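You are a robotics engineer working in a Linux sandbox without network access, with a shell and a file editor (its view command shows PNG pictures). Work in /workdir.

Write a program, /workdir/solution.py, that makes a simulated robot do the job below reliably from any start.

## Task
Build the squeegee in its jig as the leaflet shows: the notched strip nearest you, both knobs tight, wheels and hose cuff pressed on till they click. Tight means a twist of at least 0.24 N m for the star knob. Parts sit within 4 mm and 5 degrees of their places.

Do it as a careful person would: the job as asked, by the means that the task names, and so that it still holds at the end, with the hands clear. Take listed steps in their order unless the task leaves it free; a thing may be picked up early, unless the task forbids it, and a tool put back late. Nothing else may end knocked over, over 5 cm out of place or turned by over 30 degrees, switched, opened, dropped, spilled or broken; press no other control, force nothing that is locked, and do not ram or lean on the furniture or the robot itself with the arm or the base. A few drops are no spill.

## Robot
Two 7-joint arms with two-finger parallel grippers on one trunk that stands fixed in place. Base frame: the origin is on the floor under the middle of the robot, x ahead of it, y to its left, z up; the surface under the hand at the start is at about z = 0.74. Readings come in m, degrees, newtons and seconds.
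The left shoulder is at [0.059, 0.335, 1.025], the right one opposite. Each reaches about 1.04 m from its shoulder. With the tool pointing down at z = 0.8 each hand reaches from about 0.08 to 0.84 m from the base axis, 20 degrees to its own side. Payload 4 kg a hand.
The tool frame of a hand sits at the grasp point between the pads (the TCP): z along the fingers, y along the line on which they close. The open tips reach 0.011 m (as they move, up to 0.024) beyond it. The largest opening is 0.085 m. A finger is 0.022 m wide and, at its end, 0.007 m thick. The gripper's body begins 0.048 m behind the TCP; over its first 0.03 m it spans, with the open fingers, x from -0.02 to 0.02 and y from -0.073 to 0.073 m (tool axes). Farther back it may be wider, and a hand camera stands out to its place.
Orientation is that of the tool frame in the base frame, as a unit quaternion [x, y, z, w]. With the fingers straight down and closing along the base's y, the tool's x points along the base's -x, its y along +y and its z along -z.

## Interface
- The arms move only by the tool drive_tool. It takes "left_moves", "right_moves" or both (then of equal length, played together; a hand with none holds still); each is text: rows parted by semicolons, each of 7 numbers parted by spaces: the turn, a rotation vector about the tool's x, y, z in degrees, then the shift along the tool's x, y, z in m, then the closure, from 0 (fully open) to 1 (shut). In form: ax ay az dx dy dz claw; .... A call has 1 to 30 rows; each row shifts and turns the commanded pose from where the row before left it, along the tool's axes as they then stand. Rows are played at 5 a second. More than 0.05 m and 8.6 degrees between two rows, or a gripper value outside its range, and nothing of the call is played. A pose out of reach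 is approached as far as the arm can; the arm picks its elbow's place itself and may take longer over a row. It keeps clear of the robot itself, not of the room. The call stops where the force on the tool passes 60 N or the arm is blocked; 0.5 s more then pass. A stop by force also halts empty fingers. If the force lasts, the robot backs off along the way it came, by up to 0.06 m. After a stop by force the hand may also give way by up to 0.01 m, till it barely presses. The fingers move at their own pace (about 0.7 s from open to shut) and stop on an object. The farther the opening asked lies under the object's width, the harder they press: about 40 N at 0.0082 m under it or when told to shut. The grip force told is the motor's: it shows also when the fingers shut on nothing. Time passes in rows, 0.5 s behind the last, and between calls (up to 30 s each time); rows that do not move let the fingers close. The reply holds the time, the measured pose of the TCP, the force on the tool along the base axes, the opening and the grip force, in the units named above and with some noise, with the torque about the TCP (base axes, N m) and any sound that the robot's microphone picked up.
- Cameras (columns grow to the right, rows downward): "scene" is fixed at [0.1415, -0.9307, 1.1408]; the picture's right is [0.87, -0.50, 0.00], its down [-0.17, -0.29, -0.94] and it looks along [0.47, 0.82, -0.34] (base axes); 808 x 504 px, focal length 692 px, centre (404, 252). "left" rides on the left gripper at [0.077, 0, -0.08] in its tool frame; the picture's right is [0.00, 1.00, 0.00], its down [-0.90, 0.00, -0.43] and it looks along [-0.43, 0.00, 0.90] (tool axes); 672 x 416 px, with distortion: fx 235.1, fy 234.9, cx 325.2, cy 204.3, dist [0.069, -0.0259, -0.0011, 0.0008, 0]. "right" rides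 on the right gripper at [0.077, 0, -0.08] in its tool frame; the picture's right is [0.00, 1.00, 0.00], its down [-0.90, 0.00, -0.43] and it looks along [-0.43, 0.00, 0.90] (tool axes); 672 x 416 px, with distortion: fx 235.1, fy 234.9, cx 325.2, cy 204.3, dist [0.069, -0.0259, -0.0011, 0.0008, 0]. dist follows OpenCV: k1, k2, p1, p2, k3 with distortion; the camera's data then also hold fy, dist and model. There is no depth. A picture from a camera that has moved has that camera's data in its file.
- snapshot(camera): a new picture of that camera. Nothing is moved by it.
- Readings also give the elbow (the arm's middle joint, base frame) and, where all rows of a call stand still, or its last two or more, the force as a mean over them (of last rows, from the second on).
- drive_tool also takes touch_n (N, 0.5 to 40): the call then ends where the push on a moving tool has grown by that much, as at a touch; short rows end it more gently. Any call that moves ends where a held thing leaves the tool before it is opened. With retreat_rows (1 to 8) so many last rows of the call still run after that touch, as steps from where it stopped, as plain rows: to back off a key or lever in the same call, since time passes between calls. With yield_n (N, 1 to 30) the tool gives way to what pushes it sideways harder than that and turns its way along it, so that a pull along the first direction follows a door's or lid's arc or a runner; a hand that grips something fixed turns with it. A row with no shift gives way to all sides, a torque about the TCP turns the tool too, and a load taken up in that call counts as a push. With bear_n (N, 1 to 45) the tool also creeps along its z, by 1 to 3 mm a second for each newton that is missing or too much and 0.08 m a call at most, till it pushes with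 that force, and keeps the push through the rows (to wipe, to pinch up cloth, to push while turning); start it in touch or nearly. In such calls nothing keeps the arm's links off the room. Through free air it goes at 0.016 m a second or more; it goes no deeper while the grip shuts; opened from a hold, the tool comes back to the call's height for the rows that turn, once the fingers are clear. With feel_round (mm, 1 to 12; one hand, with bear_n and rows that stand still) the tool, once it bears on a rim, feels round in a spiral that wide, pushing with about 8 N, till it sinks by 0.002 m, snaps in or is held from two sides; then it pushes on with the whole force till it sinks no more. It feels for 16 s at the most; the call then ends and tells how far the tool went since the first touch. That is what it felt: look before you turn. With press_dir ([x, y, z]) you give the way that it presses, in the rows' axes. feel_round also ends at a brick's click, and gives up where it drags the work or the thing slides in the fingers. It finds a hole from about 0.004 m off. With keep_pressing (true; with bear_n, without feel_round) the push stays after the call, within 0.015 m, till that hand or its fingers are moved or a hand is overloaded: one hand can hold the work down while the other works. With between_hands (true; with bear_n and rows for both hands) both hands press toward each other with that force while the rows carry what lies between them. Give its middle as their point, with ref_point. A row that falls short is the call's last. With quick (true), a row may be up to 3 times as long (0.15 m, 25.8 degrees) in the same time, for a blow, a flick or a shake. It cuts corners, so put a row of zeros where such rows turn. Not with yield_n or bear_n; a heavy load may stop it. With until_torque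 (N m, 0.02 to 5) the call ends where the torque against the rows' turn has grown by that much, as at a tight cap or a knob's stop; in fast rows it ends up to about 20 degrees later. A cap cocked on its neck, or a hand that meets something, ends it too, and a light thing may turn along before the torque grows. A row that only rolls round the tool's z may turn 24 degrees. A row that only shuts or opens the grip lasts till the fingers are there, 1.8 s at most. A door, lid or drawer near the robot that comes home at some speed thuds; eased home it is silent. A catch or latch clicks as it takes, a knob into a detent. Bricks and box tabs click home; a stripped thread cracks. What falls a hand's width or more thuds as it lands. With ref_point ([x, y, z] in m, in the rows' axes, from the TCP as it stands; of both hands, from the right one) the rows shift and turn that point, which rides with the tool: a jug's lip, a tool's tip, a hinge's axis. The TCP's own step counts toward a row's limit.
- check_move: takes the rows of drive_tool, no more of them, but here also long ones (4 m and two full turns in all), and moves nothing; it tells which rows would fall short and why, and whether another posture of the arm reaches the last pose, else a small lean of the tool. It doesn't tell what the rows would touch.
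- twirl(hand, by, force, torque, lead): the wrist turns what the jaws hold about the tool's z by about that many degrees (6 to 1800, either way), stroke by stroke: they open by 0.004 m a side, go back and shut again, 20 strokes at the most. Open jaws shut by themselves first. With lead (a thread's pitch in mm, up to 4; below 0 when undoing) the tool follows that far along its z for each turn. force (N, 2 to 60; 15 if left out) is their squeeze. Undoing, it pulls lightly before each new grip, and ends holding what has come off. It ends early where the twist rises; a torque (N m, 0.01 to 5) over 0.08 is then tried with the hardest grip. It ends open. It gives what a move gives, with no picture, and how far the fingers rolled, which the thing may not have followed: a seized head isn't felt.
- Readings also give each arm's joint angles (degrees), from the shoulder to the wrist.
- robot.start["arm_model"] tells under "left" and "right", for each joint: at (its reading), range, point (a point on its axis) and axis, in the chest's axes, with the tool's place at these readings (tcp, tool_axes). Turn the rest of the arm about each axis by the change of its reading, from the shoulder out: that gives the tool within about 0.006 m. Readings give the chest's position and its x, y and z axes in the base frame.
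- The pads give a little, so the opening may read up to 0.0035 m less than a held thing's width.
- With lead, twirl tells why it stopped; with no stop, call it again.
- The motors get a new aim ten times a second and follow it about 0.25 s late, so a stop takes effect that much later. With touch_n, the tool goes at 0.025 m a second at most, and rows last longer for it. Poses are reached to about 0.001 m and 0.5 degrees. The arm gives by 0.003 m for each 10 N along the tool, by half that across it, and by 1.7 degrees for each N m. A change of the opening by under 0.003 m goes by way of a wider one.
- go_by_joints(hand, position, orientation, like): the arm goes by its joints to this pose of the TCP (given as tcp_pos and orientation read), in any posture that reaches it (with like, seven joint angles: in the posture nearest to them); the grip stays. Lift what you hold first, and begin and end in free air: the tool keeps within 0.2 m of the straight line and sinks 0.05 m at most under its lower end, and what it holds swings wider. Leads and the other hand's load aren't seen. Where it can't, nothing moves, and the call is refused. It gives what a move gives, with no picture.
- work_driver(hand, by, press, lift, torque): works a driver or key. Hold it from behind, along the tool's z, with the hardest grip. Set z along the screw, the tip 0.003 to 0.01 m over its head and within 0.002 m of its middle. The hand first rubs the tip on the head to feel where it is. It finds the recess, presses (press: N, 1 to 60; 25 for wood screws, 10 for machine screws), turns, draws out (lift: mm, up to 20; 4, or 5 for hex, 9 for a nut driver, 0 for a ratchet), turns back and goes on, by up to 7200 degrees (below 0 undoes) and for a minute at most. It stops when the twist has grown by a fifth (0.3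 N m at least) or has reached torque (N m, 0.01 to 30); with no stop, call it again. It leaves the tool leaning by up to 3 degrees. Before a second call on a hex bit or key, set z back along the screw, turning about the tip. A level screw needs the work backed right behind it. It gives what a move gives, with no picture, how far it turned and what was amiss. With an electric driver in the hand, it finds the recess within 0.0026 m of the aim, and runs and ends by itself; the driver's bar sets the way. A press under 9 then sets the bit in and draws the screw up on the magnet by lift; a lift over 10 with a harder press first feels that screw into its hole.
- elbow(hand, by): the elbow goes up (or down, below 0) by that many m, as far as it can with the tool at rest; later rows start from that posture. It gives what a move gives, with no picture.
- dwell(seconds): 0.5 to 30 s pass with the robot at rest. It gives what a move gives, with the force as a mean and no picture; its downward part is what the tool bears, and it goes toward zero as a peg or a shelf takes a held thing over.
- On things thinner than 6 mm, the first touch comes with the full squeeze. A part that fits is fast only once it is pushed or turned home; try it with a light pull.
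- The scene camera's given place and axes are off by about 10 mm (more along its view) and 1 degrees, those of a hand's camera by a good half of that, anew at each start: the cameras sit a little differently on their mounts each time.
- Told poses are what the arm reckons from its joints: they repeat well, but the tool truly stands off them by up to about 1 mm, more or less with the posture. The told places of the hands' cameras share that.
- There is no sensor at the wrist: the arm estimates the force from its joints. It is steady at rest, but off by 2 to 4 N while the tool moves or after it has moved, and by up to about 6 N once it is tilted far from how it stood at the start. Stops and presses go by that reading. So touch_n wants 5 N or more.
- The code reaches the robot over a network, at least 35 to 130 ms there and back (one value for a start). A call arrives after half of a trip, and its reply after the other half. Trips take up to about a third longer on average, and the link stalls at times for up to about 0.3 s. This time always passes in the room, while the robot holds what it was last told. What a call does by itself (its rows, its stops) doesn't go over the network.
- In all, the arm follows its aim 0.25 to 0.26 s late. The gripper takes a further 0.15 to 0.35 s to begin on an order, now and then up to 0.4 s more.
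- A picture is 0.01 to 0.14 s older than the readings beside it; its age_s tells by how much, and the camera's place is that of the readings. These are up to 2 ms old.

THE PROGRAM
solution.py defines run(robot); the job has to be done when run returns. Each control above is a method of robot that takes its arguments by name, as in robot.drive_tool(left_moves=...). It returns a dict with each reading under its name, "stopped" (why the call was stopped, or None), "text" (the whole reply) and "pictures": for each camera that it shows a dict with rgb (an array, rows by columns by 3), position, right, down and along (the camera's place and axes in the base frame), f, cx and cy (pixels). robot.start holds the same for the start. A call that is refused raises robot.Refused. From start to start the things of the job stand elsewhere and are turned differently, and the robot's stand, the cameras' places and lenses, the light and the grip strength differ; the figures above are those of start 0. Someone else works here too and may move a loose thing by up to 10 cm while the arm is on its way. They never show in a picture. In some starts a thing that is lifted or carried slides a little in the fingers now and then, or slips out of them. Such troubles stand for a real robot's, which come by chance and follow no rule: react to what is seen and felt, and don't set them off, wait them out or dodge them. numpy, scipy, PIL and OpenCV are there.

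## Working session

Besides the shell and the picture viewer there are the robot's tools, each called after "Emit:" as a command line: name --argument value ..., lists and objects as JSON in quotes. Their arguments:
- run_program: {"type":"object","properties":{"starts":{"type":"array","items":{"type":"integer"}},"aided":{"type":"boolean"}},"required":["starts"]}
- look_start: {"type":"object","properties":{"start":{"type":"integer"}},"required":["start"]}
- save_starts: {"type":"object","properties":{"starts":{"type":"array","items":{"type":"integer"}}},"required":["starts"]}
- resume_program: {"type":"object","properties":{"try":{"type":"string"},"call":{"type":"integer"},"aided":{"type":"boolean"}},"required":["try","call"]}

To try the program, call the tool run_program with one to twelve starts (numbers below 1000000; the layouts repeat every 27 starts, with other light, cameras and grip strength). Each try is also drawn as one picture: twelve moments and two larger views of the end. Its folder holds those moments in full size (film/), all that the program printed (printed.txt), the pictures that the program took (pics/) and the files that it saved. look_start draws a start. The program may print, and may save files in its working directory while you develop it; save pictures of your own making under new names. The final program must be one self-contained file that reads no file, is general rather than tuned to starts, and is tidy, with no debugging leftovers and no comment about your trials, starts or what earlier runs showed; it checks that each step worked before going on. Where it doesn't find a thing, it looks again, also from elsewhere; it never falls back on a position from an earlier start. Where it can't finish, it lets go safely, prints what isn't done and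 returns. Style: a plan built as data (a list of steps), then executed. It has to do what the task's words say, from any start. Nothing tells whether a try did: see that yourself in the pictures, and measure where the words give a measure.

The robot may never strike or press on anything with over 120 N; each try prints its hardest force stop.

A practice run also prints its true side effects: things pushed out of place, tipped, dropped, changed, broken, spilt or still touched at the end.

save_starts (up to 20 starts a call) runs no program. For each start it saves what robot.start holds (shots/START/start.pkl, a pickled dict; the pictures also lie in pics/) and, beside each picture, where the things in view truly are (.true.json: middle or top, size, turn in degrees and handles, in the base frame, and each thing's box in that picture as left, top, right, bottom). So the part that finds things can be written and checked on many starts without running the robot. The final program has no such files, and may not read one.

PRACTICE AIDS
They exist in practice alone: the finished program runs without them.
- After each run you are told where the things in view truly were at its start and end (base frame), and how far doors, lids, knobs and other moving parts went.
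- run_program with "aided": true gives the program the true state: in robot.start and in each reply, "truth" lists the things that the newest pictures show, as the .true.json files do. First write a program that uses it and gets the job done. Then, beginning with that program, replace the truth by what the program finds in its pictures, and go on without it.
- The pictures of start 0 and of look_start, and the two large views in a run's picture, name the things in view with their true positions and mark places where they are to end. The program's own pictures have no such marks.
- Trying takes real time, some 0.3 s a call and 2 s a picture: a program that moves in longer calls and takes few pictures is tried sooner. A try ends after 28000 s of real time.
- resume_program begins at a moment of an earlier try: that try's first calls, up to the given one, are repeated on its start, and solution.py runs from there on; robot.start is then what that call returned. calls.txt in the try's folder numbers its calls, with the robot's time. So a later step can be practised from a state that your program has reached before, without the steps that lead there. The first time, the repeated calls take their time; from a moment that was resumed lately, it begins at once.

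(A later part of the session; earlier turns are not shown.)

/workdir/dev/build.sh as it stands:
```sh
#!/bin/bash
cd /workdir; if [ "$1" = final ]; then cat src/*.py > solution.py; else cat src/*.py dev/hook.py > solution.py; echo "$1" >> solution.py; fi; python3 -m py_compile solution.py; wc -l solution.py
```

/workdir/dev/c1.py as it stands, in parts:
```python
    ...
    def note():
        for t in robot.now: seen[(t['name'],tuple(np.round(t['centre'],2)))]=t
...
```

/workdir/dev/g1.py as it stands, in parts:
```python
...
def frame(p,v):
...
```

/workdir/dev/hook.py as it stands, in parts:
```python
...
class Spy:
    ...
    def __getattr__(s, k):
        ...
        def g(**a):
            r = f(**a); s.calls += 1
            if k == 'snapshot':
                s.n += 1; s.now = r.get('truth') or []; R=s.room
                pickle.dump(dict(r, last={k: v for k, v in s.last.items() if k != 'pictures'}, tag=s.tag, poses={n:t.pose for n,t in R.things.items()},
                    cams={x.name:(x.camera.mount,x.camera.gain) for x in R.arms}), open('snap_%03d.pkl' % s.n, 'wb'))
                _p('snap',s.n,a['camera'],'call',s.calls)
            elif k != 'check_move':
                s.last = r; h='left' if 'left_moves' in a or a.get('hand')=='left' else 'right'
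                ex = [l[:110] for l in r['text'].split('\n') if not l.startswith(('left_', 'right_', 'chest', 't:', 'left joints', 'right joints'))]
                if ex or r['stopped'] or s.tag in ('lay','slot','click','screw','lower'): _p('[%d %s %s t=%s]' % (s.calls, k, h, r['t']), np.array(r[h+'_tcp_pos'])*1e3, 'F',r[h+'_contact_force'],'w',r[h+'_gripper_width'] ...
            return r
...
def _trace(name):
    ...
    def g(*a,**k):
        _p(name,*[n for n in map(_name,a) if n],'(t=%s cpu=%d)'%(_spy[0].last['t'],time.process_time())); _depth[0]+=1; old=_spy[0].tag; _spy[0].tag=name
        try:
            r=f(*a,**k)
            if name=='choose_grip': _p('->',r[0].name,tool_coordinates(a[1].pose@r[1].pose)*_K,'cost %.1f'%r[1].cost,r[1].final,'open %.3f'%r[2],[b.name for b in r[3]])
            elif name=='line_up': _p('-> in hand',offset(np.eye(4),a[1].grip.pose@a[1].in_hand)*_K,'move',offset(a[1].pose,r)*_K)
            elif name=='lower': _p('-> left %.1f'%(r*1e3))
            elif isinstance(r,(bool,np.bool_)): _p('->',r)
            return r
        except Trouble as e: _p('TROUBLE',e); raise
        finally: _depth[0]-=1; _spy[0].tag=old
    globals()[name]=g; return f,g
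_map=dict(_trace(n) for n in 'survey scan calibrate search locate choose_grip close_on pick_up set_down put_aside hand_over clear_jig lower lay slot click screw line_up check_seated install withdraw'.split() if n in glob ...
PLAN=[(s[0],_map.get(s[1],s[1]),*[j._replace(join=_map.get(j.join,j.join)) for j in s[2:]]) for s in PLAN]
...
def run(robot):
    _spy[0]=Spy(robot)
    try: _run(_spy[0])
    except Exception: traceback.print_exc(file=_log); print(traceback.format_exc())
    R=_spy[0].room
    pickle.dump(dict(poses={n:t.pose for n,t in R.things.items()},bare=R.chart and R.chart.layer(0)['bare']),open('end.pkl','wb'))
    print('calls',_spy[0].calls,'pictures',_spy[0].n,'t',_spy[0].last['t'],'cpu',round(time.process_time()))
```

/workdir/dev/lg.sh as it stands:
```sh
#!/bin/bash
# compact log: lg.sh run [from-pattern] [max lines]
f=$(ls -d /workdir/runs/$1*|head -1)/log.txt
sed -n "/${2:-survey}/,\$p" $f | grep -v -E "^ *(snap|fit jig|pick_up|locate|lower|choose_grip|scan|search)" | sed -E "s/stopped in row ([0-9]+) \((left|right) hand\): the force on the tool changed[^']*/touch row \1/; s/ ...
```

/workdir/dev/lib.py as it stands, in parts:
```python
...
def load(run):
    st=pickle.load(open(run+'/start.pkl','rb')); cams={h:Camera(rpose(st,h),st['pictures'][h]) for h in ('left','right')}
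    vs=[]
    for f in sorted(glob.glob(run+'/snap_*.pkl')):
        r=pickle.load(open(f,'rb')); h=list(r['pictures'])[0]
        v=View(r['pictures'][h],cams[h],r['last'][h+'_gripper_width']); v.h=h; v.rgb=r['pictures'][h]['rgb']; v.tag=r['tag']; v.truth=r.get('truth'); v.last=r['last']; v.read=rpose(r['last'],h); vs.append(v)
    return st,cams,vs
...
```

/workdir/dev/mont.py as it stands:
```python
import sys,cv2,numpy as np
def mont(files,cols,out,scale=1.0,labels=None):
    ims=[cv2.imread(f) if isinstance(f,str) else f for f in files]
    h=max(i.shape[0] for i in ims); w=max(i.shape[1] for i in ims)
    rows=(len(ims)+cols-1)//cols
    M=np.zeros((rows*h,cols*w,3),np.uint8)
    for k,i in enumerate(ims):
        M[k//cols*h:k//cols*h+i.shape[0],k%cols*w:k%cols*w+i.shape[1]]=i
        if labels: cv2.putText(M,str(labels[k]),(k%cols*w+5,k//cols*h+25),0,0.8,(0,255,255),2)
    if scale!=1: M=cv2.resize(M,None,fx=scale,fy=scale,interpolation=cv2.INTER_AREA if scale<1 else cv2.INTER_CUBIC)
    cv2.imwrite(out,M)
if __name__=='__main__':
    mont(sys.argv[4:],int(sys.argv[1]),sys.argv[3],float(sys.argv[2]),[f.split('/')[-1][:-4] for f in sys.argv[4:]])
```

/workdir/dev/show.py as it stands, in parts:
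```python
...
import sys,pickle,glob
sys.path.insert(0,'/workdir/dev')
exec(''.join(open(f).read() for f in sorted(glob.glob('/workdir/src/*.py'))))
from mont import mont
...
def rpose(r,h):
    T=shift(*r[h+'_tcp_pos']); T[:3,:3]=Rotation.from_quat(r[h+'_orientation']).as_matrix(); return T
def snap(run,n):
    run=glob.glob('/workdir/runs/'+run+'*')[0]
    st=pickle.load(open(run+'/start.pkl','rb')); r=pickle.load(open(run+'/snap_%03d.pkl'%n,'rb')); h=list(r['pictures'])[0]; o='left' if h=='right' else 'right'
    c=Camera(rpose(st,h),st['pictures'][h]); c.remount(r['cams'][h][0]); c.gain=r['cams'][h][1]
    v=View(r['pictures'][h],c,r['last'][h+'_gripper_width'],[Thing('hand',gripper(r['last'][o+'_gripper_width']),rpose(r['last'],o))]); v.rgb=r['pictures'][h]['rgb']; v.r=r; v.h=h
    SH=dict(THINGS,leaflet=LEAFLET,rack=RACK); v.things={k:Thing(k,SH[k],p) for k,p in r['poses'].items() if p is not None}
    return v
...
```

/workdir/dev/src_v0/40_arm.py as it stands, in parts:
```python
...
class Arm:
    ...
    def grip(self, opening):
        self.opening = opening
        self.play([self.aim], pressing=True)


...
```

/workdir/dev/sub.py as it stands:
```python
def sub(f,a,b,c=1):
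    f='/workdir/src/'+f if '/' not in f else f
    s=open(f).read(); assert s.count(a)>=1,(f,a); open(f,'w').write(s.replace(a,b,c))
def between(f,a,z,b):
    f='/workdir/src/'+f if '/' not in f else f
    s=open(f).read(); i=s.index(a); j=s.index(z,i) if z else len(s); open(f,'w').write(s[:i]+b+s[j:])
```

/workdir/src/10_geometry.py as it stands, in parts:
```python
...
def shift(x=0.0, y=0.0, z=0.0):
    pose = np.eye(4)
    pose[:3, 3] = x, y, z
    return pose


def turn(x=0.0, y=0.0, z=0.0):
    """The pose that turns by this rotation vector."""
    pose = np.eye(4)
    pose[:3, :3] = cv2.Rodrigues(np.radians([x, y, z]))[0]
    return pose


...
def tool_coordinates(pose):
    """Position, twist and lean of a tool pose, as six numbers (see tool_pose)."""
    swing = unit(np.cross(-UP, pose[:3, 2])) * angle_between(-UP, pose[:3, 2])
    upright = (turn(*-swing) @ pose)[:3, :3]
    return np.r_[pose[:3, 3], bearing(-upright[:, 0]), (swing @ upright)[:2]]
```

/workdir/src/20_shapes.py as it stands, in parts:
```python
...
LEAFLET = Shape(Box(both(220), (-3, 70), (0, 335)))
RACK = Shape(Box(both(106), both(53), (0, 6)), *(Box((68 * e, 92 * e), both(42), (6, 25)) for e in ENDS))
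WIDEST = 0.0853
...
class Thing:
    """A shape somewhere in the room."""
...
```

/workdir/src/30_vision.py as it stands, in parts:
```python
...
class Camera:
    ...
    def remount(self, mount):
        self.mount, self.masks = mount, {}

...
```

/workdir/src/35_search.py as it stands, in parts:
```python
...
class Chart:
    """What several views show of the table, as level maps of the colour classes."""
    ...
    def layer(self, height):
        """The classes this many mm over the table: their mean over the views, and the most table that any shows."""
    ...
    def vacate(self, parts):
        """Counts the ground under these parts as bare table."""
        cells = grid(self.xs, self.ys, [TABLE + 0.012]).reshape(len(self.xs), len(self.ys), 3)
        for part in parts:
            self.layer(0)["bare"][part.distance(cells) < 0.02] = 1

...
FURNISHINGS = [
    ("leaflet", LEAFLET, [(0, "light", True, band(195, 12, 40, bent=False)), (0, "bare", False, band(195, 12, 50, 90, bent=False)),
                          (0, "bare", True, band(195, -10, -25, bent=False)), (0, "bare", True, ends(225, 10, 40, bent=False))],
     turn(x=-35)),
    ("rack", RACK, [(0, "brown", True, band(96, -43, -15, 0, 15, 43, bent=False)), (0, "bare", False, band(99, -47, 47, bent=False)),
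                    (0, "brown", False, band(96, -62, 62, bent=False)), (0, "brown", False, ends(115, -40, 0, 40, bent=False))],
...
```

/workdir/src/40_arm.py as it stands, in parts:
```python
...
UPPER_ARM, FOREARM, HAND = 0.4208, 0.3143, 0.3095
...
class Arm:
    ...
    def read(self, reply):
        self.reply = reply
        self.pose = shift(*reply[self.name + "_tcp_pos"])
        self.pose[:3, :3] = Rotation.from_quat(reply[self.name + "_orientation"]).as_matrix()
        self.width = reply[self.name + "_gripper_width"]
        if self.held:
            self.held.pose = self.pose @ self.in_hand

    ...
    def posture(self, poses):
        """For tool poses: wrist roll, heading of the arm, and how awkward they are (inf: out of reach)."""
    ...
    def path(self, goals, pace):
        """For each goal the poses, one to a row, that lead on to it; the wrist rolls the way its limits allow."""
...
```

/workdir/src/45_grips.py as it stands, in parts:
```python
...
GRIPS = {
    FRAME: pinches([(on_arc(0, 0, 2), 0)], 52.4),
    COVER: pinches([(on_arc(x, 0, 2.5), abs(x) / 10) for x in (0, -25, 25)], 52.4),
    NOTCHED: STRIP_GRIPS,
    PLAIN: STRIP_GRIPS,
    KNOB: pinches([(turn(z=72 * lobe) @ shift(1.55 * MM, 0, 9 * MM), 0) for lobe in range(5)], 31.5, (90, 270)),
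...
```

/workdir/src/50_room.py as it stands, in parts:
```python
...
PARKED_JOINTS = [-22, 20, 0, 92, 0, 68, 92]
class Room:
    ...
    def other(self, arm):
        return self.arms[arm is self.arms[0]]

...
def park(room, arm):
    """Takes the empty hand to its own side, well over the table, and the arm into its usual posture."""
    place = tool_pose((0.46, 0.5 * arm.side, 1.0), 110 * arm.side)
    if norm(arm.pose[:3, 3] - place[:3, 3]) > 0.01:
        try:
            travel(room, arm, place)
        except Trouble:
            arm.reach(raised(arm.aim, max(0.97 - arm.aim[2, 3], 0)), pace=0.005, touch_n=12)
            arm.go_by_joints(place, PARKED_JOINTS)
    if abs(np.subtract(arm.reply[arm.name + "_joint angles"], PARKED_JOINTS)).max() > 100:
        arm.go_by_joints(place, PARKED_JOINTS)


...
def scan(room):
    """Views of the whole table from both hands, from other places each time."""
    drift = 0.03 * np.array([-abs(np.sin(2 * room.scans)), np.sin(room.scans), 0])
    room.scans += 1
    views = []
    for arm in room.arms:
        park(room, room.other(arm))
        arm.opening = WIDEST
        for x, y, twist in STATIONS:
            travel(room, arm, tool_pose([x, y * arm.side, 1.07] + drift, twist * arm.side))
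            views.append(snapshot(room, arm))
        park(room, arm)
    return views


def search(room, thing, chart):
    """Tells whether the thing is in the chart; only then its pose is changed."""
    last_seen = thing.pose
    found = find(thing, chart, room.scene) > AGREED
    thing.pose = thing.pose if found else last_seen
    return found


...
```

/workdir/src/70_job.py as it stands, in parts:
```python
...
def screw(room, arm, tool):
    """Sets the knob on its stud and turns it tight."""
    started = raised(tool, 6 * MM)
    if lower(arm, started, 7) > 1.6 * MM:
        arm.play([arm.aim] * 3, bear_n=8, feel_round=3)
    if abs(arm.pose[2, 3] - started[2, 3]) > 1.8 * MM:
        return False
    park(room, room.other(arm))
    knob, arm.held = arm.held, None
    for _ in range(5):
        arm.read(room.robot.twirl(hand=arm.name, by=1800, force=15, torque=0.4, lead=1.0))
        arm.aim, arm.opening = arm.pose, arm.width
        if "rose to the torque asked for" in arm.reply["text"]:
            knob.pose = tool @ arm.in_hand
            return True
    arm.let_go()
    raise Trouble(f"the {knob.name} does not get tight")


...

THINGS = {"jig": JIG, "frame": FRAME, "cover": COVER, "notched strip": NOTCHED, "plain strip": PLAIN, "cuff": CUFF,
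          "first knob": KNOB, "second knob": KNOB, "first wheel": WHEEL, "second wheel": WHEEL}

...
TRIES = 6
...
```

Emit:
run_program --starts '[1,3,4,5,6,7,9,13,15,18,21,23]' --aided true

```text
start 1: the program ran to its end; ended at 102 s after 47 calls; force stops 0; side effects: none; picture: runs/016_start1/film.png
truly, at the start (base frame, m): squeegee frame middle [0.464, 0.053, 0.758], turned -74.0 degrees; notched rubber strip middle [0.535, 0.493, 0.761], turned 157.0 degrees; plain rubber strip middle [0.521, 0.367, 0.767], turned -3.0 degrees; squeegee cover middle [0.537, -0.239, 0.755], turned 175.0 degrees; star knob middle [0.577, -0.411, 0.751], turned 120.0 degrees; star knob middle [0.814, -0.373, 0.751], turned -10.0 degrees; bumper wheel middle [0.74, -0.229, 0.747], turned 105.0 degrees; bumper wheel middle [0.452, -0.363, 0.747], turned -106.0 degrees; hose cuff middle [0.672, 0.136, 0.762], turned 56.0 degrees; strip rack middle [0.52, 0.343, 0.752], turned -3.0 degrees; leaflet middle [0.857, 0.14, 0.873], turned -86.0 degrees
truly, at the end (base frame, m): squeegee frame middle [0.464, 0.053, 0.758], turned -74.0 degrees; notched rubber strip middle [0.535, 0.493, 0.761], turned 157.0 degrees; plain rubber strip middle [0.521, 0.367, 0.767], turned -3.0 degrees; squeegee cover middle [0.537, -0.239, 0.755], turned 175.0 degrees; star knob middle [0.577, -0.411, 0.751], turned 120.0 degrees; star knob middle [0.814, -0.373, 0.751], turned -10.0 degrees; bumper wheel middle [0.74, -0.229, 0.747], turned 105.0 degrees; bumper wheel middle [0.452, -0.363, 0.747], turned -106.0 degrees; hose cuff middle [0.672, 0.136, 0.762], turned 56.0 degrees; strip rack middle [0.52, 0.343, 0.752], turned -3.0 degrees; leaflet middle [0.857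, 0.14, 0.873], turned -86.0 degrees
The squeegee is built.
calls 47 pictures 20 t 102.2 cpu 23

start 3: the program ran to its end; ended at 80 s after 44 calls; force stops 0; side effects: none; picture: runs/016_start3/film.png
truly, at the start (base frame, m): squeegee frame middle [0.342, -0.13, 0.758], turned 97.0 degrees; notched rubber strip middle [0.421, 0.192, 0.767], turned -2.0 degrees; plain rubber strip middle [0.426, 0.129, 0.761], turned -177.0 degrees; squeegee cover middle [0.679, -0.506, 0.755], turned 110.0 degrees; star knob middle [0.535, -0.308, 0.751], turned -58.0 degrees; star knob middle [0.453, -0.566, 0.751], turned 80.0 degrees; bumper wheel middle [0.457, -0.368, 0.747], turned -135.0 degrees; bumper wheel middle [0.564, -0.125, 0.747], turned 130.0 degrees; hose cuff middle [0.423, 0.342, 0.762], turned 179.0 degrees; strip rack middle [0.422, 0.223, 0.752], turned -2.0 degrees; leaflet middle [0.767, 0.007, 0.873], turned -78.0 degrees
truly, at the end (base frame, m): squeegee frame middle [0.342, -0.13, 0.758], turned 97.0 degrees; notched rubber strip middle [0.421, 0.192, 0.767], turned -2.0 degrees; plain rubber strip middle [0.426, 0.129, 0.761], turned -177.0 degrees; squeegee cover middle [0.679, -0.506, 0.755], turned 110.0 degrees; star knob middle [0.535, -0.308, 0.751], turned -58.0 degrees; star knob middle [0.453, -0.566, 0.751], turned 80.0 degrees; bumper wheel middle [0.457, -0.368, 0.747], turned -135.0 degrees; bumper wheel middle [0.564, -0.125, 0.747], turned 130.0 degrees; hose cuff middle [0.423, 0.342, 0.762], turned 179.0 degrees; strip rack middle [0.422, 0.223, 0.752], turned -2.0 degrees; leaflet middle [0.767, 0.007, 0.873], turned -78.0 degrees
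The squeegee is built.
calls 44 pictures 20 t 80.2 cpu 18

start 4: the program ran to its end; ended at 83 s after 44 calls; force stops 0; side effects: none; picture: runs/016_start4/film.png
truly, at the start (base frame, m): squeegee frame middle [0.417, 0.057, 0.758], turned -81.0 degrees; notched rubber strip middle [0.452, 0.347, 0.767], turned -15.0 degrees; plain rubber strip middle [0.466, 0.399, 0.767], turned -15.0 degrees; squeegee cover middle [0.459, -0.239, 0.755], turned -167.0 degrees; star knob middle [0.506, -0.402, 0.751], turned -137.0 degrees; star knob middle [0.713, -0.352, 0.751], turned -70.0 degrees; bumper wheel middle [0.601, -0.095, 0.747], turned -53.0 degrees; bumper wheel middle [0.684, -0.239, 0.747], turned 80.0 degrees; hose cuff middle [0.615, 0.528, 0.762], turned -146.0 degrees; strip rack middle [0.46, 0.377, 0.752], turned -15.0 degrees; leaflet middle [0.789, 0.094, 0.873], turned -94.0 degrees
truly, at the end (base frame, m): squeegee frame middle [0.417, 0.057, 0.758], turned -81.0 degrees; notched rubber strip middle [0.452, 0.347, 0.767], turned -15.0 degrees; plain rubber strip middle [0.466, 0.399, 0.767], turned -15.0 degrees; squeegee cover middle [0.459, -0.239, 0.755], turned -167.0 degrees; star knob middle [0.506, -0.402, 0.751], turned -137.0 degrees; star knob middle [0.713, -0.352, 0.751], turned -70.0 degrees; bumper wheel middle [0.601, -0.095, 0.747], turned -53.0 degrees; bumper wheel middle [0.684, -0.239, 0.747], turned 80.0 degrees; hose cuff middle [0.615, 0.528, 0.762], turned -146.0 degrees; strip rack middle [0.46, 0.377, 0.752], turned -15.0 degrees; leaflet middle [0.789, 0.094, 0.873], turned -94.0 degrees
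The squeegee is built.
calls 44 pictures 20 t 82.6 cpu 19

start 5: the program ran to its end; ended at 84 s after 44 calls; force stops 0; side effects: none; picture: runs/016_start5/film.png
truly, at the start (base frame, m): squeegee frame middle [0.512, 0.02, 0.758], turned -83.0 degrees; notched rubber strip middle [0.554, 0.267, 0.767], turned 0.0 degrees; plain rubber strip middle [0.554, 0.321, 0.767], turned 0.0 degrees; squeegee cover middle [0.574, -0.289, 0.755], turned 177.0 degrees; star knob middle [0.477, -0.443, 0.751], turned -154.0 degrees; star knob middle [0.539, -0.503, 0.751], turned -163.0 degrees; bumper wheel middle [0.736, -0.452, 0.747], turned 77.0 degrees; bumper wheel middle [0.656, -0.105, 0.747], turned 88.0 degrees; hose cuff middle [0.393, 0.443, 0.762], turned 100.0 degrees; strip rack middle [0.554, 0.298, 0.752], turned 0.0 degrees; leaflet middle [0.859, 0.107, 0.873], turned -101.0 degrees
truly, at the end (base frame, m): squeegee frame middle [0.512, 0.02, 0.758], turned -83.0 degrees; notched rubber strip middle [0.554, 0.267, 0.767], turned 0.0 degrees; plain rubber strip middle [0.554, 0.321, 0.767], turned 0.0 degrees; squeegee cover middle [0.574, -0.289, 0.755], turned 177.0 degrees; star knob middle [0.477, -0.443, 0.751], turned -154.0 degrees; star knob middle [0.539, -0.503, 0.751], turned -163.0 degrees; bumper wheel middle [0.736, -0.452, 0.747], turned 77.0 degrees; bumper wheel middle [0.656, -0.105, 0.747], turned 88.0 degrees; hose cuff middle [0.393, 0.443, 0.762], turned 100.0 degrees; strip rack middle [0.554, 0.298, 0.752], turned 0.0 degrees; leaflet middle [0.859, 0.107, 0.873], turned -101.0 degrees; star knobs carton middle [0.945, -0.48, 0.775], turned -86.0 degrees
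The squeegee is built.
calls 44 pictures 20 t 83.9 cpu 19

start 6: the program ran to its end; ended at 102 s after 48 calls; force stops 0; side effects: none; picture: runs/016_start6/film.png
truly, at the start (base frame, m): squeegee frame middle [0.498, 0.076, 0.758], turned -90.0 degrees; notched rubber strip middle [0.758, 0.186, 0.761], turned 90.0 degrees; plain rubber strip middle [0.635, 0.556, 0.761], turned -13.0 degrees; squeegee cover middle [0.626, -0.249, 0.755], turned 164.0 degrees; star knob middle [0.581, 0.01, 0.751], turned 77.0 degrees; star knob middle [0.736, -0.413, 0.751], turned 76.0 degrees; bumper wheel middle [0.545, -0.485, 0.747], turned -8.0 degrees; bumper wheel middle [0.42, -0.33, 0.747], turned -160.0 degrees; hose cuff middle [0.696, 0.233, 0.762], turned 124.0 degrees; strip rack middle [0.595, 0.349, 0.752], turned 0.0 degrees
truly, at the end (base frame, m): squeegee frame middle [0.498, 0.076, 0.758], turned -90.0 degrees; notched rubber strip middle [0.758, 0.186, 0.761], turned 90.0 degrees; plain rubber strip middle [0.635, 0.556, 0.761], turned -13.0 degrees; squeegee cover middle [0.626, -0.249, 0.755], turned 164.0 degrees; star knob middle [0.581, 0.01, 0.751], turned 77.0 degrees; star knob middle [0.736, -0.413, 0.751], turned 76.0 degrees; bumper wheel middle [0.545, -0.485, 0.747], turned -8.0 degrees; bumper wheel middle [0.42, -0.33, 0.747], turned -160.0 degrees; hose cuff middle [0.696, 0.233, 0.762], turned 124.0 degrees; strip rack middle [0.595, 0.349, 0.752], turned 0.0 degrees; leaflet middle [0.918, 0.004, 0.873], turned -88.0 degrees
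The squeegee is built.
calls 48 pictures 20 t 102.1 cpu 22

start 7: the program ran to its end; ended at 80 s after 44 calls; force stops 0; side effects: none; picture: runs/016_start7/film.png
truly, at the start (base frame, m): squeegee frame middle [0.511, 0.02, 0.758], turned 101.0 degrees; notched rubber strip middle [0.651, 0.296, 0.767], turned -6.0 degrees; plain rubber strip middle [0.656, 0.349, 0.767], turned -6.0 degrees; squeegee cover middle [0.558, -0.28, 0.755], turned 177.0 degrees; star knob middle [0.503, -0.469, 0.751], turned -20.0 degrees; star knob middle [0.75, -0.274, 0.751], turned 168.0 degrees; bumper wheel middle [0.64, -0.385, 0.747], turned 69.0 degrees; bumper wheel middle [0.865, -0.354, 0.747], turned 82.0 degrees; hose cuff middle [0.626, 0.484, 0.762], turned 106.0 degrees; strip rack middle [0.654, 0.326, 0.752], turned -6.0 degrees
truly, at the end (base frame, m): squeegee frame middle [0.511, 0.02, 0.758], turned 101.0 degrees; notched rubber strip middle [0.651, 0.296, 0.767], turned -6.0 degrees; plain rubber strip middle [0.656, 0.349, 0.767], turned -6.0 degrees; squeegee cover middle [0.558, -0.28, 0.755], turned 177.0 degrees; star knob middle [0.503, -0.469, 0.751], turned -20.0 degrees; star knob middle [0.75, -0.274, 0.751], turned 168.0 degrees; bumper wheel middle [0.64, -0.385, 0.747], turned 69.0 degrees; bumper wheel middle [0.865, -0.354, 0.747], turned 82.0 degrees; hose cuff middle [0.626, 0.484, 0.762], turned 106.0 degrees; leaflet middle [0.924, -0.062, 0.873], turned -89.0 degrees; strip rack middle [0.654, 0.326, 0.752], turned -6.0 degrees
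The squeegee is built.
calls 44 pictures 20 t 79.7 cpu 19

start 9: the program ran to its end; ended at 88 s after 45 calls; force stops 0; side effects: none; picture: runs/016_start9/film.png
truly, at the start (base frame, m): squeegee frame middle [0.377, -0.065, 0.758], turned 92.0 degrees; notched rubber strip middle [0.583, 0.443, 0.761], turned 180.0 degrees; plain rubber strip middle [0.646, 0.015, 0.761], turned -91.0 degrees; squeegee cover middle [0.471, -0.372, 0.755], turned -168.0 degrees; star knob middle [0.678, -0.569, 0.751], turned 122.0 degrees; star knob middle [0.678, -0.297, 0.751], turned -173.0 degrees; bumper wheel middle [0.548, -0.514, 0.747], turned 94.0 degrees; bumper wheel middle [0.41, -0.515, 0.747], turned -42.0 degrees; hose cuff middle [0.667, 0.223, 0.762], turned 41.0 degrees; strip rack middle [0.495, 0.249, 0.752], turned 0.0 degrees; star knobs carton middle [0.895, -0.53, 0.775], turned -86.0 degrees
truly, at the end (base frame, m): squeegee frame middle [0.377, -0.065, 0.758], turned 92.0 degrees; notched rubber strip middle [0.583, 0.443, 0.761], turned 180.0 degrees; plain rubber strip middle [0.646, 0.015, 0.761], turned -91.0 degrees; squeegee cover middle [0.471, -0.372, 0.755], turned -168.0 degrees; star knob middle [0.678, -0.569, 0.751], turned 122.0 degrees; star knob middle [0.678, -0.297, 0.751], turned -173.0 degrees; bumper wheel middle [0.548, -0.514, 0.747], turned 94.0 degrees; bumper wheel middle [0.41, -0.515, 0.747], turned -42.0 degrees; hose cuff middle [0.667, 0.223, 0.762], turned 41.0 degrees; leaflet middle [0.825, -0.108, 0.873], turned -87.0 degrees; strip rack middle [0.495, 0.249, 0.752], turned 0.0 degrees
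The squeegee is built.
calls 45 pictures 20 t 88.2 cpu 20

start 13: the program ran to its end; ended at 94 s after 46 calls; force stops 0; side effects: none; picture: runs/016_start13/film.png
truly, at the start (base frame, m): squeegee frame middle [0.369, -0.062, 0.758], turned -93.0 degrees; notched rubber strip middle [0.582, 0.221, 0.767], turned 8.0 degrees; plain rubber strip middle [0.548, 0.295, 0.767], turned 8.0 degrees; squeegee cover middle [0.482, -0.345, 0.755], turned -179.0 degrees; star knob middle [0.496, -0.067, 0.751], turned -105.0 degrees; star knob middle [0.432, -0.471, 0.751], turned 160.0 degrees; bumper wheel middle [0.605, -0.214, 0.747], turned -1.0 degrees; bumper wheel middle [0.588, -0.524, 0.747], turned 49.0 degrees; hose cuff middle [0.34, 0.312, 0.762], turned 11.0 degrees; strip rack middle [0.578, 0.251, 0.752], turned 8.0 degrees; leaflet middle [0.775, -0.054, 0.873], turned -86.0 degrees
truly, at the end (base frame, m): squeegee frame middle [0.369, -0.062, 0.758], turned -93.0 degrees; notched rubber strip middle [0.582, 0.221, 0.767], turned 8.0 degrees; plain rubber strip middle [0.548, 0.295, 0.767], turned 8.0 degrees; squeegee cover middle [0.482, -0.345, 0.755], turned -179.0 degrees; star knob middle [0.496, -0.067, 0.751], turned -105.0 degrees; star knob middle [0.432, -0.471, 0.751], turned 160.0 degrees; bumper wheel middle [0.605, -0.214, 0.747], turned -1.0 degrees; bumper wheel middle [0.588, -0.524, 0.747], turned 49.0 degrees; hose cuff middle [0.34, 0.312, 0.762], turned 11.0 degrees; leaflet middle [0.775, -0.054, 0.873], turned -86.0 degrees; strip rack middle [0.578, 0.251, 0.752], turned 8.0 degrees; star knobs carton middle [0.895, -0.53, 0.775], turned -86.0 degrees
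The squeegee is built.
calls 46 pictures 20 t 94.1 cpu 18

start 15: the program ran to its end; ended at 80 s after 44 calls; force stops 0; side effects: none; picture: runs/016_start15/film.png
truly, at the start (base frame, m): squeegee frame middle [0.48, -0.006, 0.758], turned -92.0 degrees; notched rubber strip middle [0.518, 0.255, 0.767], turned -2.0 degrees; plain rubber strip middle [0.522, 0.401, 0.761], turned -175.0 degrees; squeegee cover middle [0.486, -0.315, 0.755], turned -180.0 degrees; star knob middle [0.607, -0.53, 0.751], turned 83.0 degrees; star knob middle [0.698, -0.367, 0.751], turned -97.0 degrees; bumper wheel middle [0.674, -0.493, 0.747], turned -41.0 degrees; bumper wheel middle [0.64, -0.212, 0.747], turned -2.0 degrees; hose cuff middle [0.528, 0.518, 0.762], turned 106.0 degrees; strip rack middle [0.519, 0.286, 0.752], turned -2.0 degrees
truly, at the end (base frame, m): squeegee frame middle [0.48, -0.006, 0.758], turned -92.0 degrees; notched rubber strip middle [0.518, 0.255, 0.767], turned -2.0 degrees; plain rubber strip middle [0.522, 0.401, 0.761], turned -175.0 degrees; squeegee cover middle [0.486, -0.315, 0.755], turned -180.0 degrees; star knob middle [0.607, -0.53, 0.751], turned 83.0 degrees; star knob middle [0.698, -0.367, 0.751], turned -97.0 degrees; bumper wheel middle [0.674, -0.493, 0.747], turned -41.0 degrees; bumper wheel middle [0.64, -0.212, 0.747], turned -2.0 degrees; hose cuff middle [0.528, 0.518, 0.762], turned 106.0 degrees; leaflet middle [0.835, -0.098, 0.873], turned -92.0 degrees; strip rack middle [0.519, 0.286, 0.752], turned -2.0 degrees
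The squeegee is built.
calls 44 pictures 20 t 80.1 cpu 19

start 18: the program ran to its end; ended at 85 s after 44 calls; force stops 0; side effects: none; picture: runs/016_start18/film.png
truly, at the start (base frame, m): squeegee frame middle [0.403, 0.0, 0.758], turned -104.0 degrees; notched rubber strip middle [0.507, 0.251, 0.767], turned 4.0 degrees; plain rubber strip middle [0.504, 0.305, 0.767], turned 4.0 degrees; squeegee cover middle [0.493, -0.334, 0.755], turned -174.0 degrees; star knob middle [0.538, -0.531, 0.751], turned -124.0 degrees; star knob middle [0.485, -0.47, 0.751], turned 177.0 degrees; bumper wheel middle [0.661, -0.15, 0.747], turned -28.0 degrees; bumper wheel middle [0.469, -0.539, 0.747], turned 3.0 degrees; hose cuff middle [0.394, 0.392, 0.762], turned 160.0 degrees; strip rack middle [0.505, 0.281, 0.752], turned 4.0 degrees; leaflet middle [0.83, -0.078, 0.873], turned -97.0 degrees
truly, at the end (base frame, m): squeegee frame middle [0.403, 0.0, 0.758], turned -104.0 degrees; notched rubber strip middle [0.507, 0.251, 0.767], turned 4.0 degrees; plain rubber strip middle [0.504, 0.305, 0.767], turned 4.0 degrees; squeegee cover middle [0.493, -0.334, 0.755], turned -174.0 degrees; star knob middle [0.538, -0.531, 0.751], turned -124.0 degrees; star knob middle [0.485, -0.47, 0.751], turned 177.0 degrees; bumper wheel middle [0.661, -0.15, 0.747], turned -28.0 degrees; bumper wheel middle [0.469, -0.539, 0.747], turned 3.0 degrees; hose cuff middle [0.394, 0.392, 0.762], turned 160.0 degrees; strip rack middle [0.505, 0.281, 0.752], turned 4.0 degrees; leaflet middle [0.83, -0.078, 0.873], turned -97.0 degrees
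The squeegee is built.
calls 44 pictures 20 t 84.7 cpu 19

start 21: the program ran to its end; ended at 93 s after 46 calls; force stops 0; side effects: none; picture: runs/016_start21/film.png
truly, at the start (base frame, m): squeegee frame middle [0.454, -0.063, 0.758], turned -90.0 degrees; notched rubber strip middle [0.53, 0.205, 0.767], turned -3.0 degrees; plain rubber strip middle [0.533, 0.259, 0.767], turned -3.0 degrees; squeegee cover middle [0.486, -0.327, 0.755], turned 0.0 degrees; star knob middle [0.426, -0.46, 0.751], turned 165.0 degrees; star knob middle [0.519, -0.41, 0.751], turned -153.0 degrees; bumper wheel middle [0.669, -0.106, 0.747], turned -73.0 degrees; bumper wheel middle [0.734, -0.311, 0.747], turned -11.0 degrees; hose cuff middle [0.505, 0.408, 0.762], turned -4.0 degrees; strip rack middle [0.532, 0.236, 0.752], turned -3.0 degrees
truly, at the end (base frame, m): squeegee frame middle [0.454, -0.063, 0.758], turned -90.0 degrees; notched rubber strip middle [0.53, 0.205, 0.767], turned -3.0 degrees; plain rubber strip middle [0.533, 0.259, 0.767], turned -3.0 degrees; squeegee cover middle [0.486, -0.327, 0.755], turned 0.0 degrees; star knob middle [0.426, -0.46, 0.751], turned 165.0 degrees; star knob middle [0.519, -0.41, 0.751], turned -153.0 degrees; bumper wheel middle [0.669, -0.106, 0.747], turned -73.0 degrees; bumper wheel middle [0.734, -0.311, 0.747], turned -11.0 degrees; hose cuff middle [0.505, 0.408, 0.762], turned -4.0 degrees; strip rack middle [0.532, 0.236, 0.752], turned -3.0 degrees; leaflet middle [0.827, 0.047, 0.873], turned -93.0 degrees
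The squeegee is built.
calls 46 pictures 20 t 93.3 cpu 20

start 23: the program ran to its end; ended at 112 s after 55 calls; force stops 0; side effects: none; picture: runs/016_start23/film.png
truly, at the start (base frame, m): squeegee frame middle [0.467, 0.084, 0.758], turned -104.0 degrees; notched rubber strip middle [0.627, 0.343, 0.753], turned -8.0 degrees; plain rubber strip middle [0.644, 0.472, 0.767], turned -11.0 degrees; squeegee cover middle [0.659, -0.227, 0.755], turned 172.0 degrees; star knob middle [0.634, -0.064, 0.751], turned 104.0 degrees; star knob middle [0.374, -0.336, 0.751], turned 96.0 degrees; bumper wheel middle [0.714, -0.362, 0.747], turned 33.0 degrees; bumper wheel middle [0.537, -0.362, 0.747], turned 24.0 degrees; hose cuff middle [0.426, 0.433, 0.762], turned 49.0 degrees
truly, at the end (base frame, m): squeegee frame middle [0.467, 0.084, 0.758], turned -104.0 degrees; notched rubber strip middle [0.627, 0.343, 0.753], turned -8.0 degrees; plain rubber strip middle [0.644, 0.472, 0.767], turned -11.0 degrees; squeegee cover middle [0.659, -0.227, 0.755], turned 172.0 degrees; star knob middle [0.634, -0.064, 0.751], turned 104.0 degrees; star knob middle [0.374, -0.336, 0.751], turned 96.0 degrees; bumper wheel middle [0.714, -0.362, 0.747], turned 33.0 degrees; bumper wheel middle [0.537, -0.362, 0.747], turned 24.0 degrees; hose cuff middle [0.426, 0.433, 0.762], turned 49.0 degrees; leaflet middle [0.862, 0.09, 0.873], turned -75.0 degrees; strip rack middle [0.665, 0.424, 0.752], turned -12.0 degrees; star knobs carton middle [0.945, -0.38, 0.775], turned -86.0 degrees
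Trying to find the jig and the parts: the left hand did not arrive: out of reach.
The squeegee is built.
calls 55 pictures 23 t 111.5 cpu 21
```

```bash
cd /workdir
grep -h -E "go_by|TROUBLE" runs/016_*/log.txt | cut -c1-200; head -12 runs/016_start23/log.txt | cut -c1-220; python3 - <<'EOF'
import pickle,glob,numpy as np
np.set_printoptions(precision=0,suppress=True,linewidth=170)
for f in sorted(glob.glob('/workdir/runs/016_*/end.pkl')):
    P=pickle.load(open(f,'rb'))['poses']; run=f[:-8]
    tr=[t for g in glob.glob(run+'/snap*') for t in pickle.load(open(g,'rb'))['truth']]
    import sys; sys.path.insert(0,'/workdir/dev')
    from show import *
    SH=dict(THINGS,leaflet=LEAFLET,rack=RACK); out=[]
    for n in SH:
        if P.get(n) is None: out.append(n+' MISSING'); continue
        key=n.replace('first ','').replace('second ','').replace(' strip',' rubber'); tt=[y for y in tr if key in y['name'] and 'carton' not in y['name']]
        if tt:
            e=min(np.linalg.norm(Thing(n,SH[n],P[n]).middle-y['centre']) for y in tt)*1e3
            if e>(3.5 if n not in('leaflet','rack') else 25 if n=='leaflet' else 8): out.append('%s %.0f'%(n,e))
    print(run[-8:],out)
EOF
```

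```text
     TROUBLE the left hand did not arrive: out of reach
   TROUBLE the left hand did not arrive: out of reach
 survey (t=0.0 cpu=0)
   scan (t=0.0 cpu=0)
     snap 1 left call 3
     snap 2 left call 5
     snap 3 left call 7
     [8 drive_tool left t=12.6] [ 521.4   72.8 1071.3] F [-0.1, 1.6, 0.7] w 0.0851 ['left hand out of reach, approached as far as the arm can: row 3 (row 3: joint 1 at its end (1 is at the should']
     TROUBLE the left hand did not arrive: out of reach
   TROUBLE the left hand did not arrive: out of reach
 withdraw (t=12.6 cpu=0)
 survey (t=23.6 cpu=0)
   scan (t=23.6 cpu=0)
     snap 4 left call 12Traceback (most recent call last):
  File "<stdin>", line 15, in <module>
TypeError: 'function' object is not subscriptable
```

```bash
cd /workdir/dev && python3 - <<'EOF'
from sub import *
sub('50_room.py','''    for arm in room.arms:
        park(room, room.other(arm))
        arm.opening = WIDEST
''','''    for arm in room.arms:
        park(room, arm)
    for arm in room.arms:
        arm.opening = WIDEST
''')
EOF
cat > layouts.py <<'EOF'
from show import *
SH=dict(THINGS,leaflet=LEAFLET,rack=RACK); L={}
for fn in sorted(glob.glob('/workdir/runs/016_*/end.pkl')):
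    E=pickle.load(open(fn,'rb')); PP=E['poses']; rn=fn[:-8]; L[int(rn.split('start')[1])]=E
    tr=[t for g in glob.glob(rn+'/snap*') for t in pickle.load(open(g,'rb'))['truth']]; out=[]
    for n in SH:
        if PP.get(n) is None: out.append(n+' MISSING'); continue
        key=n.replace('first ','').replace('second ','').replace(' strip',' rubber').replace('rack','strip rack'); tt=[y for y in tr if key in y['name'] and 'carton' not in y['name']]
        if tt:
            e=min(np.linalg.norm(Thing(n,SH[n],PP[n]).middle-y['centre']) for y in tt)*1e3
            if e>(3.5 if n not in('leaflet','rack') else 40 if n=='leaflet' else 8): out.append('%s %.0f'%(n,e))
    print(rn[-8:],out)
old=pickle.load(open('/workdir/dev/t4.pkl','rb')); import lib
NM={'notched':'notched strip','plain':'plain strip','knob1':'first knob','knob2':'second knob','wheel1':'first wheel','wheel2':'second wheel'}
for rn,(cm,PP) in old.items():
    k=int(rn.split('start')[1])
    if k in L: continue
    st,cams,vs=lib.load('/workdir/'+rn)
    for h,c in cams.items(): c.remount(cm[h][0]); c.gain=cm[h][1]
    ch=Chart([v for v in vs if v.tag=='survey']); PP={NM.get(n,n):p for n,p in PP.items()}
    for name, shape, pattern, within in FURNISHINGS:
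        for score,pose in ch.search(pattern,1): PP[name]=pose@within
    if k==26: PP['plain strip']=shift(0.605,0.625,0.74)@turn(z=164)@shift(0,0.005,0)
    ch.vacate([Thing(n,SH[n],p) for n,p in PP.items() if SH[n] in GRIPS]); L[k]=dict(poses=PP,bare=ch.layer(0)['bare'])
pickle.dump(L,open('/workdir/dev/layouts.pkl','wb')); print(sorted(L))
EOF
python3 layouts.py; cat > fake.py <<'EOF'
# kinematic stand-in for the robot: tests the planning only
import sys,pickle,glob,time,inspect,traceback
exec(''.join(open(f).read() for f in sorted(glob.glob('/workdir/src/*.py'))))
np.set_printoptions(precision=0,suppress=True,linewidth=170); K=np.array([1e3]*3+[1]*3)
L=pickle.load(open('/workdir/dev/layouts.pkl','rb')); LOG=[]; VERB=len(sys.argv)==2
class Robot:
    Refused=type('R',(Exception,),{})
    def __init__(s,k):
        s.start=pickle.load(open(f'/workdir/shots/{k}/start.pkl','rb')); s.r=dict(s.start,stopped=None,text='snap'); s.t=0; s.room=None
    def put(s,h,T):
        a=s.room.arms[h=='right']; r=s.r=dict(s.r); r[h+'_tcp_pos']=T[:3,3]; r[h+'_orientation']=Rotation.from_matrix(T[:3,:3]).as_quat()
        roll,head,_=a.posture(T); r[h+'_joint angles']=PARKED_JOINTS[:6]+[-a.side*roll]
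        r[h+'_elbow']=T[:3,3]-HAND*T[:3,2]-.3*np.array([np.cos(np.radians(head)),np.sin(np.radians(head)),0]); return r
    def drive_tool(s,**k):
        h='left' if 'left_moves' in k else 'right'; T=s.room.arms[h=='right'].pose
        for row in k[h+'_moves'].split(';'):
            n=[float(x) for x in row.split()]; assert norm(n[:3])<8.6 and norm(n[3:6])<.05,n; T=T@shift(*n[3:6])@turn(*n[:3]); s.t+=.2
        s.t+=.7; r=s.put(h,T); w=WIDEST*(1-n[6])
        if n[6]==1: w=next((f.frame.f_locals['grip'].width for f in inspect.stack(0) if f.function=='close_on'),r[h+'_gripper_width'])
        r[h+'_gripper_width']=w; return r
    def go_by_joints(s,hand,position,orientation,like):
        T=shift(*position); T[:3,:3]=Rotation.from_quat(orientation).as_matrix(); LOG.append('JOINTS'); return s.put(hand,T)
    def twirl(s,**k): return dict(s.r,text='rose to the torque asked for')
class V:
    def __init__(s,arm): s.pose=arm.pose@arm.camera.mount; s.error=0
def snapshot(room,arm): return V(arm)
def fit(views,slacks,*a,**k): return {t:1 for t in slacks}
def survey(room):
    E=L[room.k]; SH=dict(THINGS,leaflet=LEAFLET,rack=RACK)
    for n,p in E['poses'].items(): room.things.setdefault(n,Thing(n,SH[n])).pose=p
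    room.chart=Chart([]); room.chart.layers[0]={'bare':E['bare']}
    for a in room.arms: park(room,a)
def wrapf(name,note):
    f=globals()[name]
    def g(*a,**k):
        t=time.time(); r=f(*a,**k); x=note(r,*a); LOG.append(x+('(%ds)'%(time.time()-t) if time.time()-t>4 else '')); return r
    globals()[name]=g
short=lambda n:''.join(w[:2] for w in n.split())
wrapf('choose_grip',lambda r,room,p,*a:'%s:%s%.1f%s%s'%(short(p.name),r[0].name[0].upper(),r[1].cost,'' if r[2]-r[1].width>.011 else '/tight%d'%round((r[2]-r[1].width)*500),[b.name for b in r[3]] or ''))
wrapf('set_down',lambda r,room,arm,*a:'DOWN%s'%(arm.pose[:2,3]*100))
wrapf('hand_over',lambda r,room,g,*a:'HAND%s g%.1f'%(tool_coordinates(r.pose)*K,r.grip.cost))
PLAN[0]=(PLAN[0][0],survey); _R=Room; TRIES=2
for k in [int(x) for x in sys.argv[1:]] or sorted(L):
    rb=Robot(k); LOG.clear(); t=time.time()
    def Room(robot): rb.room=_R(robot); rb.room.k=k; return rb.room
    _print=print; print=lambda *a: LOG.append('!! '+a[0][:90]) if 'built' not in a[0] else 0
    try: run(rb)
    except Exception: LOG.append(traceback.format_exc()[-600:])
    print=_print; print(k,'t=%d cpu=%d'%(rb.t,time.time()-t),' '.join(LOG),flush=True)
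EOF
(python3 fake.py 1 2 3 4 5 6 7 8 9 10 11 12 > f1.txt 2>&1 & python3 fake.py 13 14 15 16 17 18 19 20 21 23 25 26 > f2.txt 2>&1; wait); cat f1.txt f2.txt
```

```text
6_start1 []
_start13 []
_start15 []
_start18 []
_start21 []
_start23 []
6_start3 []
6_start4 []
6_start5 ['second knob 4']
6_start6 []
6_start7 ['first knob 4']
6_start9 ['second knob 4']
[1, 2, 3, 4, 5, 6, 7, 8, 9, 10, 11, 12, 13, 14, 15, 16, 17, 18, 19, 20, 21, 23, 25, 26]
1 t=439 cpu=20 JOINTS fr:L0.0 nost:L0.0 plst:L0.0 co:R0.0 fikn:R1.2 DOWN[ 71. -38.] fikn:R0.0 sekn:R0.0 DOWN[ 42. -23.] sekn:L0.0 fiwh:R0.0 sewh:R0.0 DOWN[ 47. -15.] sewh:L0.0 cu:L0.0
2 t=462 cpu=30 nost:L1.0 DOWN[68. 16.] fr:R0.0 nost:L1.0 HAND[589.  59. 962. 165.  45.  -0.] g0.0 plst:L0.0 co:R0.0 fikn:R0.0 sekn:R0.0 fiwh:R1.2 DOWN[ 71. -35.] fiwh:R0.0 sewh:R0.0 cu:L0.0
3 t=401 cpu=36 fr:R0.0 nost:L0.0 plst:R0.0/tight5 co:R0.0 fikn:R0.0 sekn:R0.0 fiwh:R0.0 sewh:R0.0 cu:L0.0
4 t=371 cpu=31 fr:L0.0 nost:L0.0 plst:L0.0 co:R0.0 fikn:R0.0 sekn:R0.0 fiwh:R0.0 sewh:L0.0 cu:L0.0
5 t=404 cpu=19 fr:L0.0/tight3 nost:L0.0 plst:L0.0 co:R0.0 fikn:R0.0 sekn:R0.0 fiwh:R0.0 sewh:R0.0 DOWN[ 47. -18.] sewh:L0.0 cu:L0.0
6 t=59 cpu=12 fr:L0.0 nost:L0.0 !! Trying to put the notched strip into the near slot: there is no free way for the left hand !! Trying to put the notched strip into the near slot: there is no free way for the left hand !! Trying to take the hands clear: there is no free way for the left hand. !! Trying to take the hands clear: there is no free way for the left hand. !! Not done: put the notched strip into the near slot; put the plain strip into the far slot;
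7 t=437 cpu=21 fr:R0.0 JOINTS nost:L0.0 plst:L1.9 co:R0.0 fikn:R0.0 sekn:R0.0 DOWN[ 42. -22.] sekn:L0.0 fiwh:R0.0 sewh:R2.4 DOWN[52. -9.] sewh:L0.0 cu:L0.0
8 t=402 cpu=19 JOINTS JOINTS fr:L0.0/tight5 nost:L0.0 plst:L0.0 co:R0.0 fikn:R0.0/tight5 sekn:L0.0 fiwh:R0.0 sewh:R0.0 DOWN[ 45. -20.] sewh:L0.0 cu:L0.0
9 t=394 cpu=20 JOINTS fr:R0.0 nost:L0.0 plst:L0.0 co:R0.0 fikn:R0.0 sekn:R0.0 fiwh:R0.0 sewh:R0.0 cu:L0.0
10 t=425 cpu=37 nost:L0.0 DOWN[ 45. -23.] fr:R0.0/tight5 nost:R0.0 plst:L0.0 co:R0.0 fikn:R0.0 sekn:R0.0 fiwh:R0.0 sewh:R0.0 cu:R0.0
11 t=252 cpu=16 plst:L0.0 DOWN[48. 33.] fr:L0.0 nost:L0.5/tight5 HAND[450.  58. 962. 180.  45.   0.] g0.0 DOWN[50. 10.] nost:L0.0 plst:L1.9 !! Trying to put the plain strip into the far slot: there is no free way for the left hand. DOWN[50. 35.] plst:L1.9 !! Trying to put the plain strip into the far slot: there is no free way for the left hand. DOWN[50. 35.] !! Not done: put the plain strip into the far slot; lay the cover on; screw the first knob ti
12 t=443 cpu=20 fr:R0.0/tight3 nost:L1.9 plst:L1.0 HAND[ 611.   59.  962. -165.   45.    0.] g0.0 co:R0.0 fikn:R0.0 sekn:R0.0 fiwh:R0.0 sewh:R1.2 DOWN[ 47. -16.] sewh:L0.0 cu:L0.0 DOWN[45. 20.] cu:R0.0
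13 t=372 cpu=26 fr:L0.0 nost:L0.0 plst:L0.0 co:R0.0 fikn:R0.0/tight5 sekn:R0.0 fiwh:R0.0 sewh:R0.0 cu:L0.0 !! Trying to press the hose cuff on: there is no free way for the left hand. cu:L0.0
14 t=464 cpu=31 nost:L1.0 DOWN[41. 43.] fr:R0.0 nost:L1.0 !! Trying to put the notched strip into the near slot: there is no free way for the left hand nost:L1.0 HAND[450.  58. 962. 180.  45.   0.] g0.0 plst:L0.0 co:R0.0 fikn:R0.0 sekn:R0.0 fiwh:R0.0 sewh:R0.0 cu:L0.0
15 t=404 cpu=18 fr:L0.0 nost:L0.0 plst:L0.0 co:R0.0 fikn:R0.0 sekn:R0.0 fiwh:R0.0 sewh:R0.0 DOWN[ 50. -12.] sewh:L0.0 cu:L0.0
16 t=436 cpu=42 nost:L0.0 DOWN[70. 30.] fr:L0.0 nost:L0.0 plst:L0.0 co:R3.7/tight3 DOWN[ 58. -31.] co:R0.0 fikn:R0.0 sekn:R0.0 fiwh:R0.0 sewh:R0.0 cu:L0.0
17 t=422 cpu=19 JOINTS nost:L0.0 DOWN[67. 23.] fr:L0.0 nost:L0.0 plst:L0.0 co:R0.0 fikn:R0.0 sekn:L0.0 fiwh:R0.0 sewh:R0.0 DOWN[ 37. -25.] sewh:L0.0 cu:L0.0
18 t=376 cpu=31 fr:L0.0 nost:L0.0 plst:L0.0 co:R0.0 fikn:R0.0 sekn:R0.0 fiwh:R0.0 sewh:R0.0 cu:L0.0
19 t=471 cpu=21 plst:L0.0 DOWN[70. 45.] fr:L0.0 nost:L0.0 plst:L0.0 co:R0.0 fikn:R0.0 sekn:R0.0 DOWN[ 42. -22.] sekn:L0.0 fiwh:R0.0 sewh:R0.0 DOWN[ 45. -20.] sewh:L0.0 cu:L0.0
20 t=489 cpu=20 fikn:R0.0/tight5 DOWN[ 67. -13.] fr:L0.0 nost:L2.0 HAND[519.  59. 963. 165.  45.   0.] g0.0 plst:L0.0 co:R0.0 fikn:R0.0 sekn:R0.0 DOWN[ 37. -25.] sekn:L0.0 JOINTS fiwh:R0.0 sewh:R0.0 DOWN[ 45. -20.] sewh:L0.0 cu:L0.0
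21 t=371 cpu=33 fr:L0.0 nost:L0.0 plst:L0.0 co:R0.0/tight3 fikn:R0.0 sekn:R0.0 fiwh:R0.0 sewh:R0.0 cu:L0.0
23 t=463 cpu=20 fr:L0.0 nost:L0.5 HAND[ 450.   58.  962. -180.   45.   -0.] g0.0 plst:L0.0 co:R0.0 fikn:R0.0/tight3 sekn:R0.0 DOWN[ 37. -25.] sekn:L0.0 fiwh:R0.0 sewh:R0.0 DOWN[ 42. -22.] sewh:L0.0 cu:L0.0
25 t=206 cpu=5 cu:L1.2 DOWN[74. 18.] nost:L0.0 DOWN[47.  5.] fr:R0.0 nost:R0.0 plst:L0.0 !! Trying to put the plain strip into the far slot: there is no free spot for the plain strip DOWN[65. 43.] plst:L0.0 !! Trying to put the plain strip into the far slot: there is no free spot for the plain strip DOWN[65. 43.] !! Not done: put the plain strip into the far slot; lay the cover on; screw the first knob ti
26 t=492 cpu=22 JOINTS fr:L0.0 nost:L0.0 plst:L0.0 co:R0.0 DOWN[ 50. -15.] co:L0.0 fikn:R3.6 DOWN[ 67. -15.] fikn:R0.0 sekn:R0.0 DOWN[ 47. -17.] sekn:L0.0 fiwh:R0.0 sewh:R2.4 DOWN[52. -3.] sewh:L0.0 cu:L0.0
```

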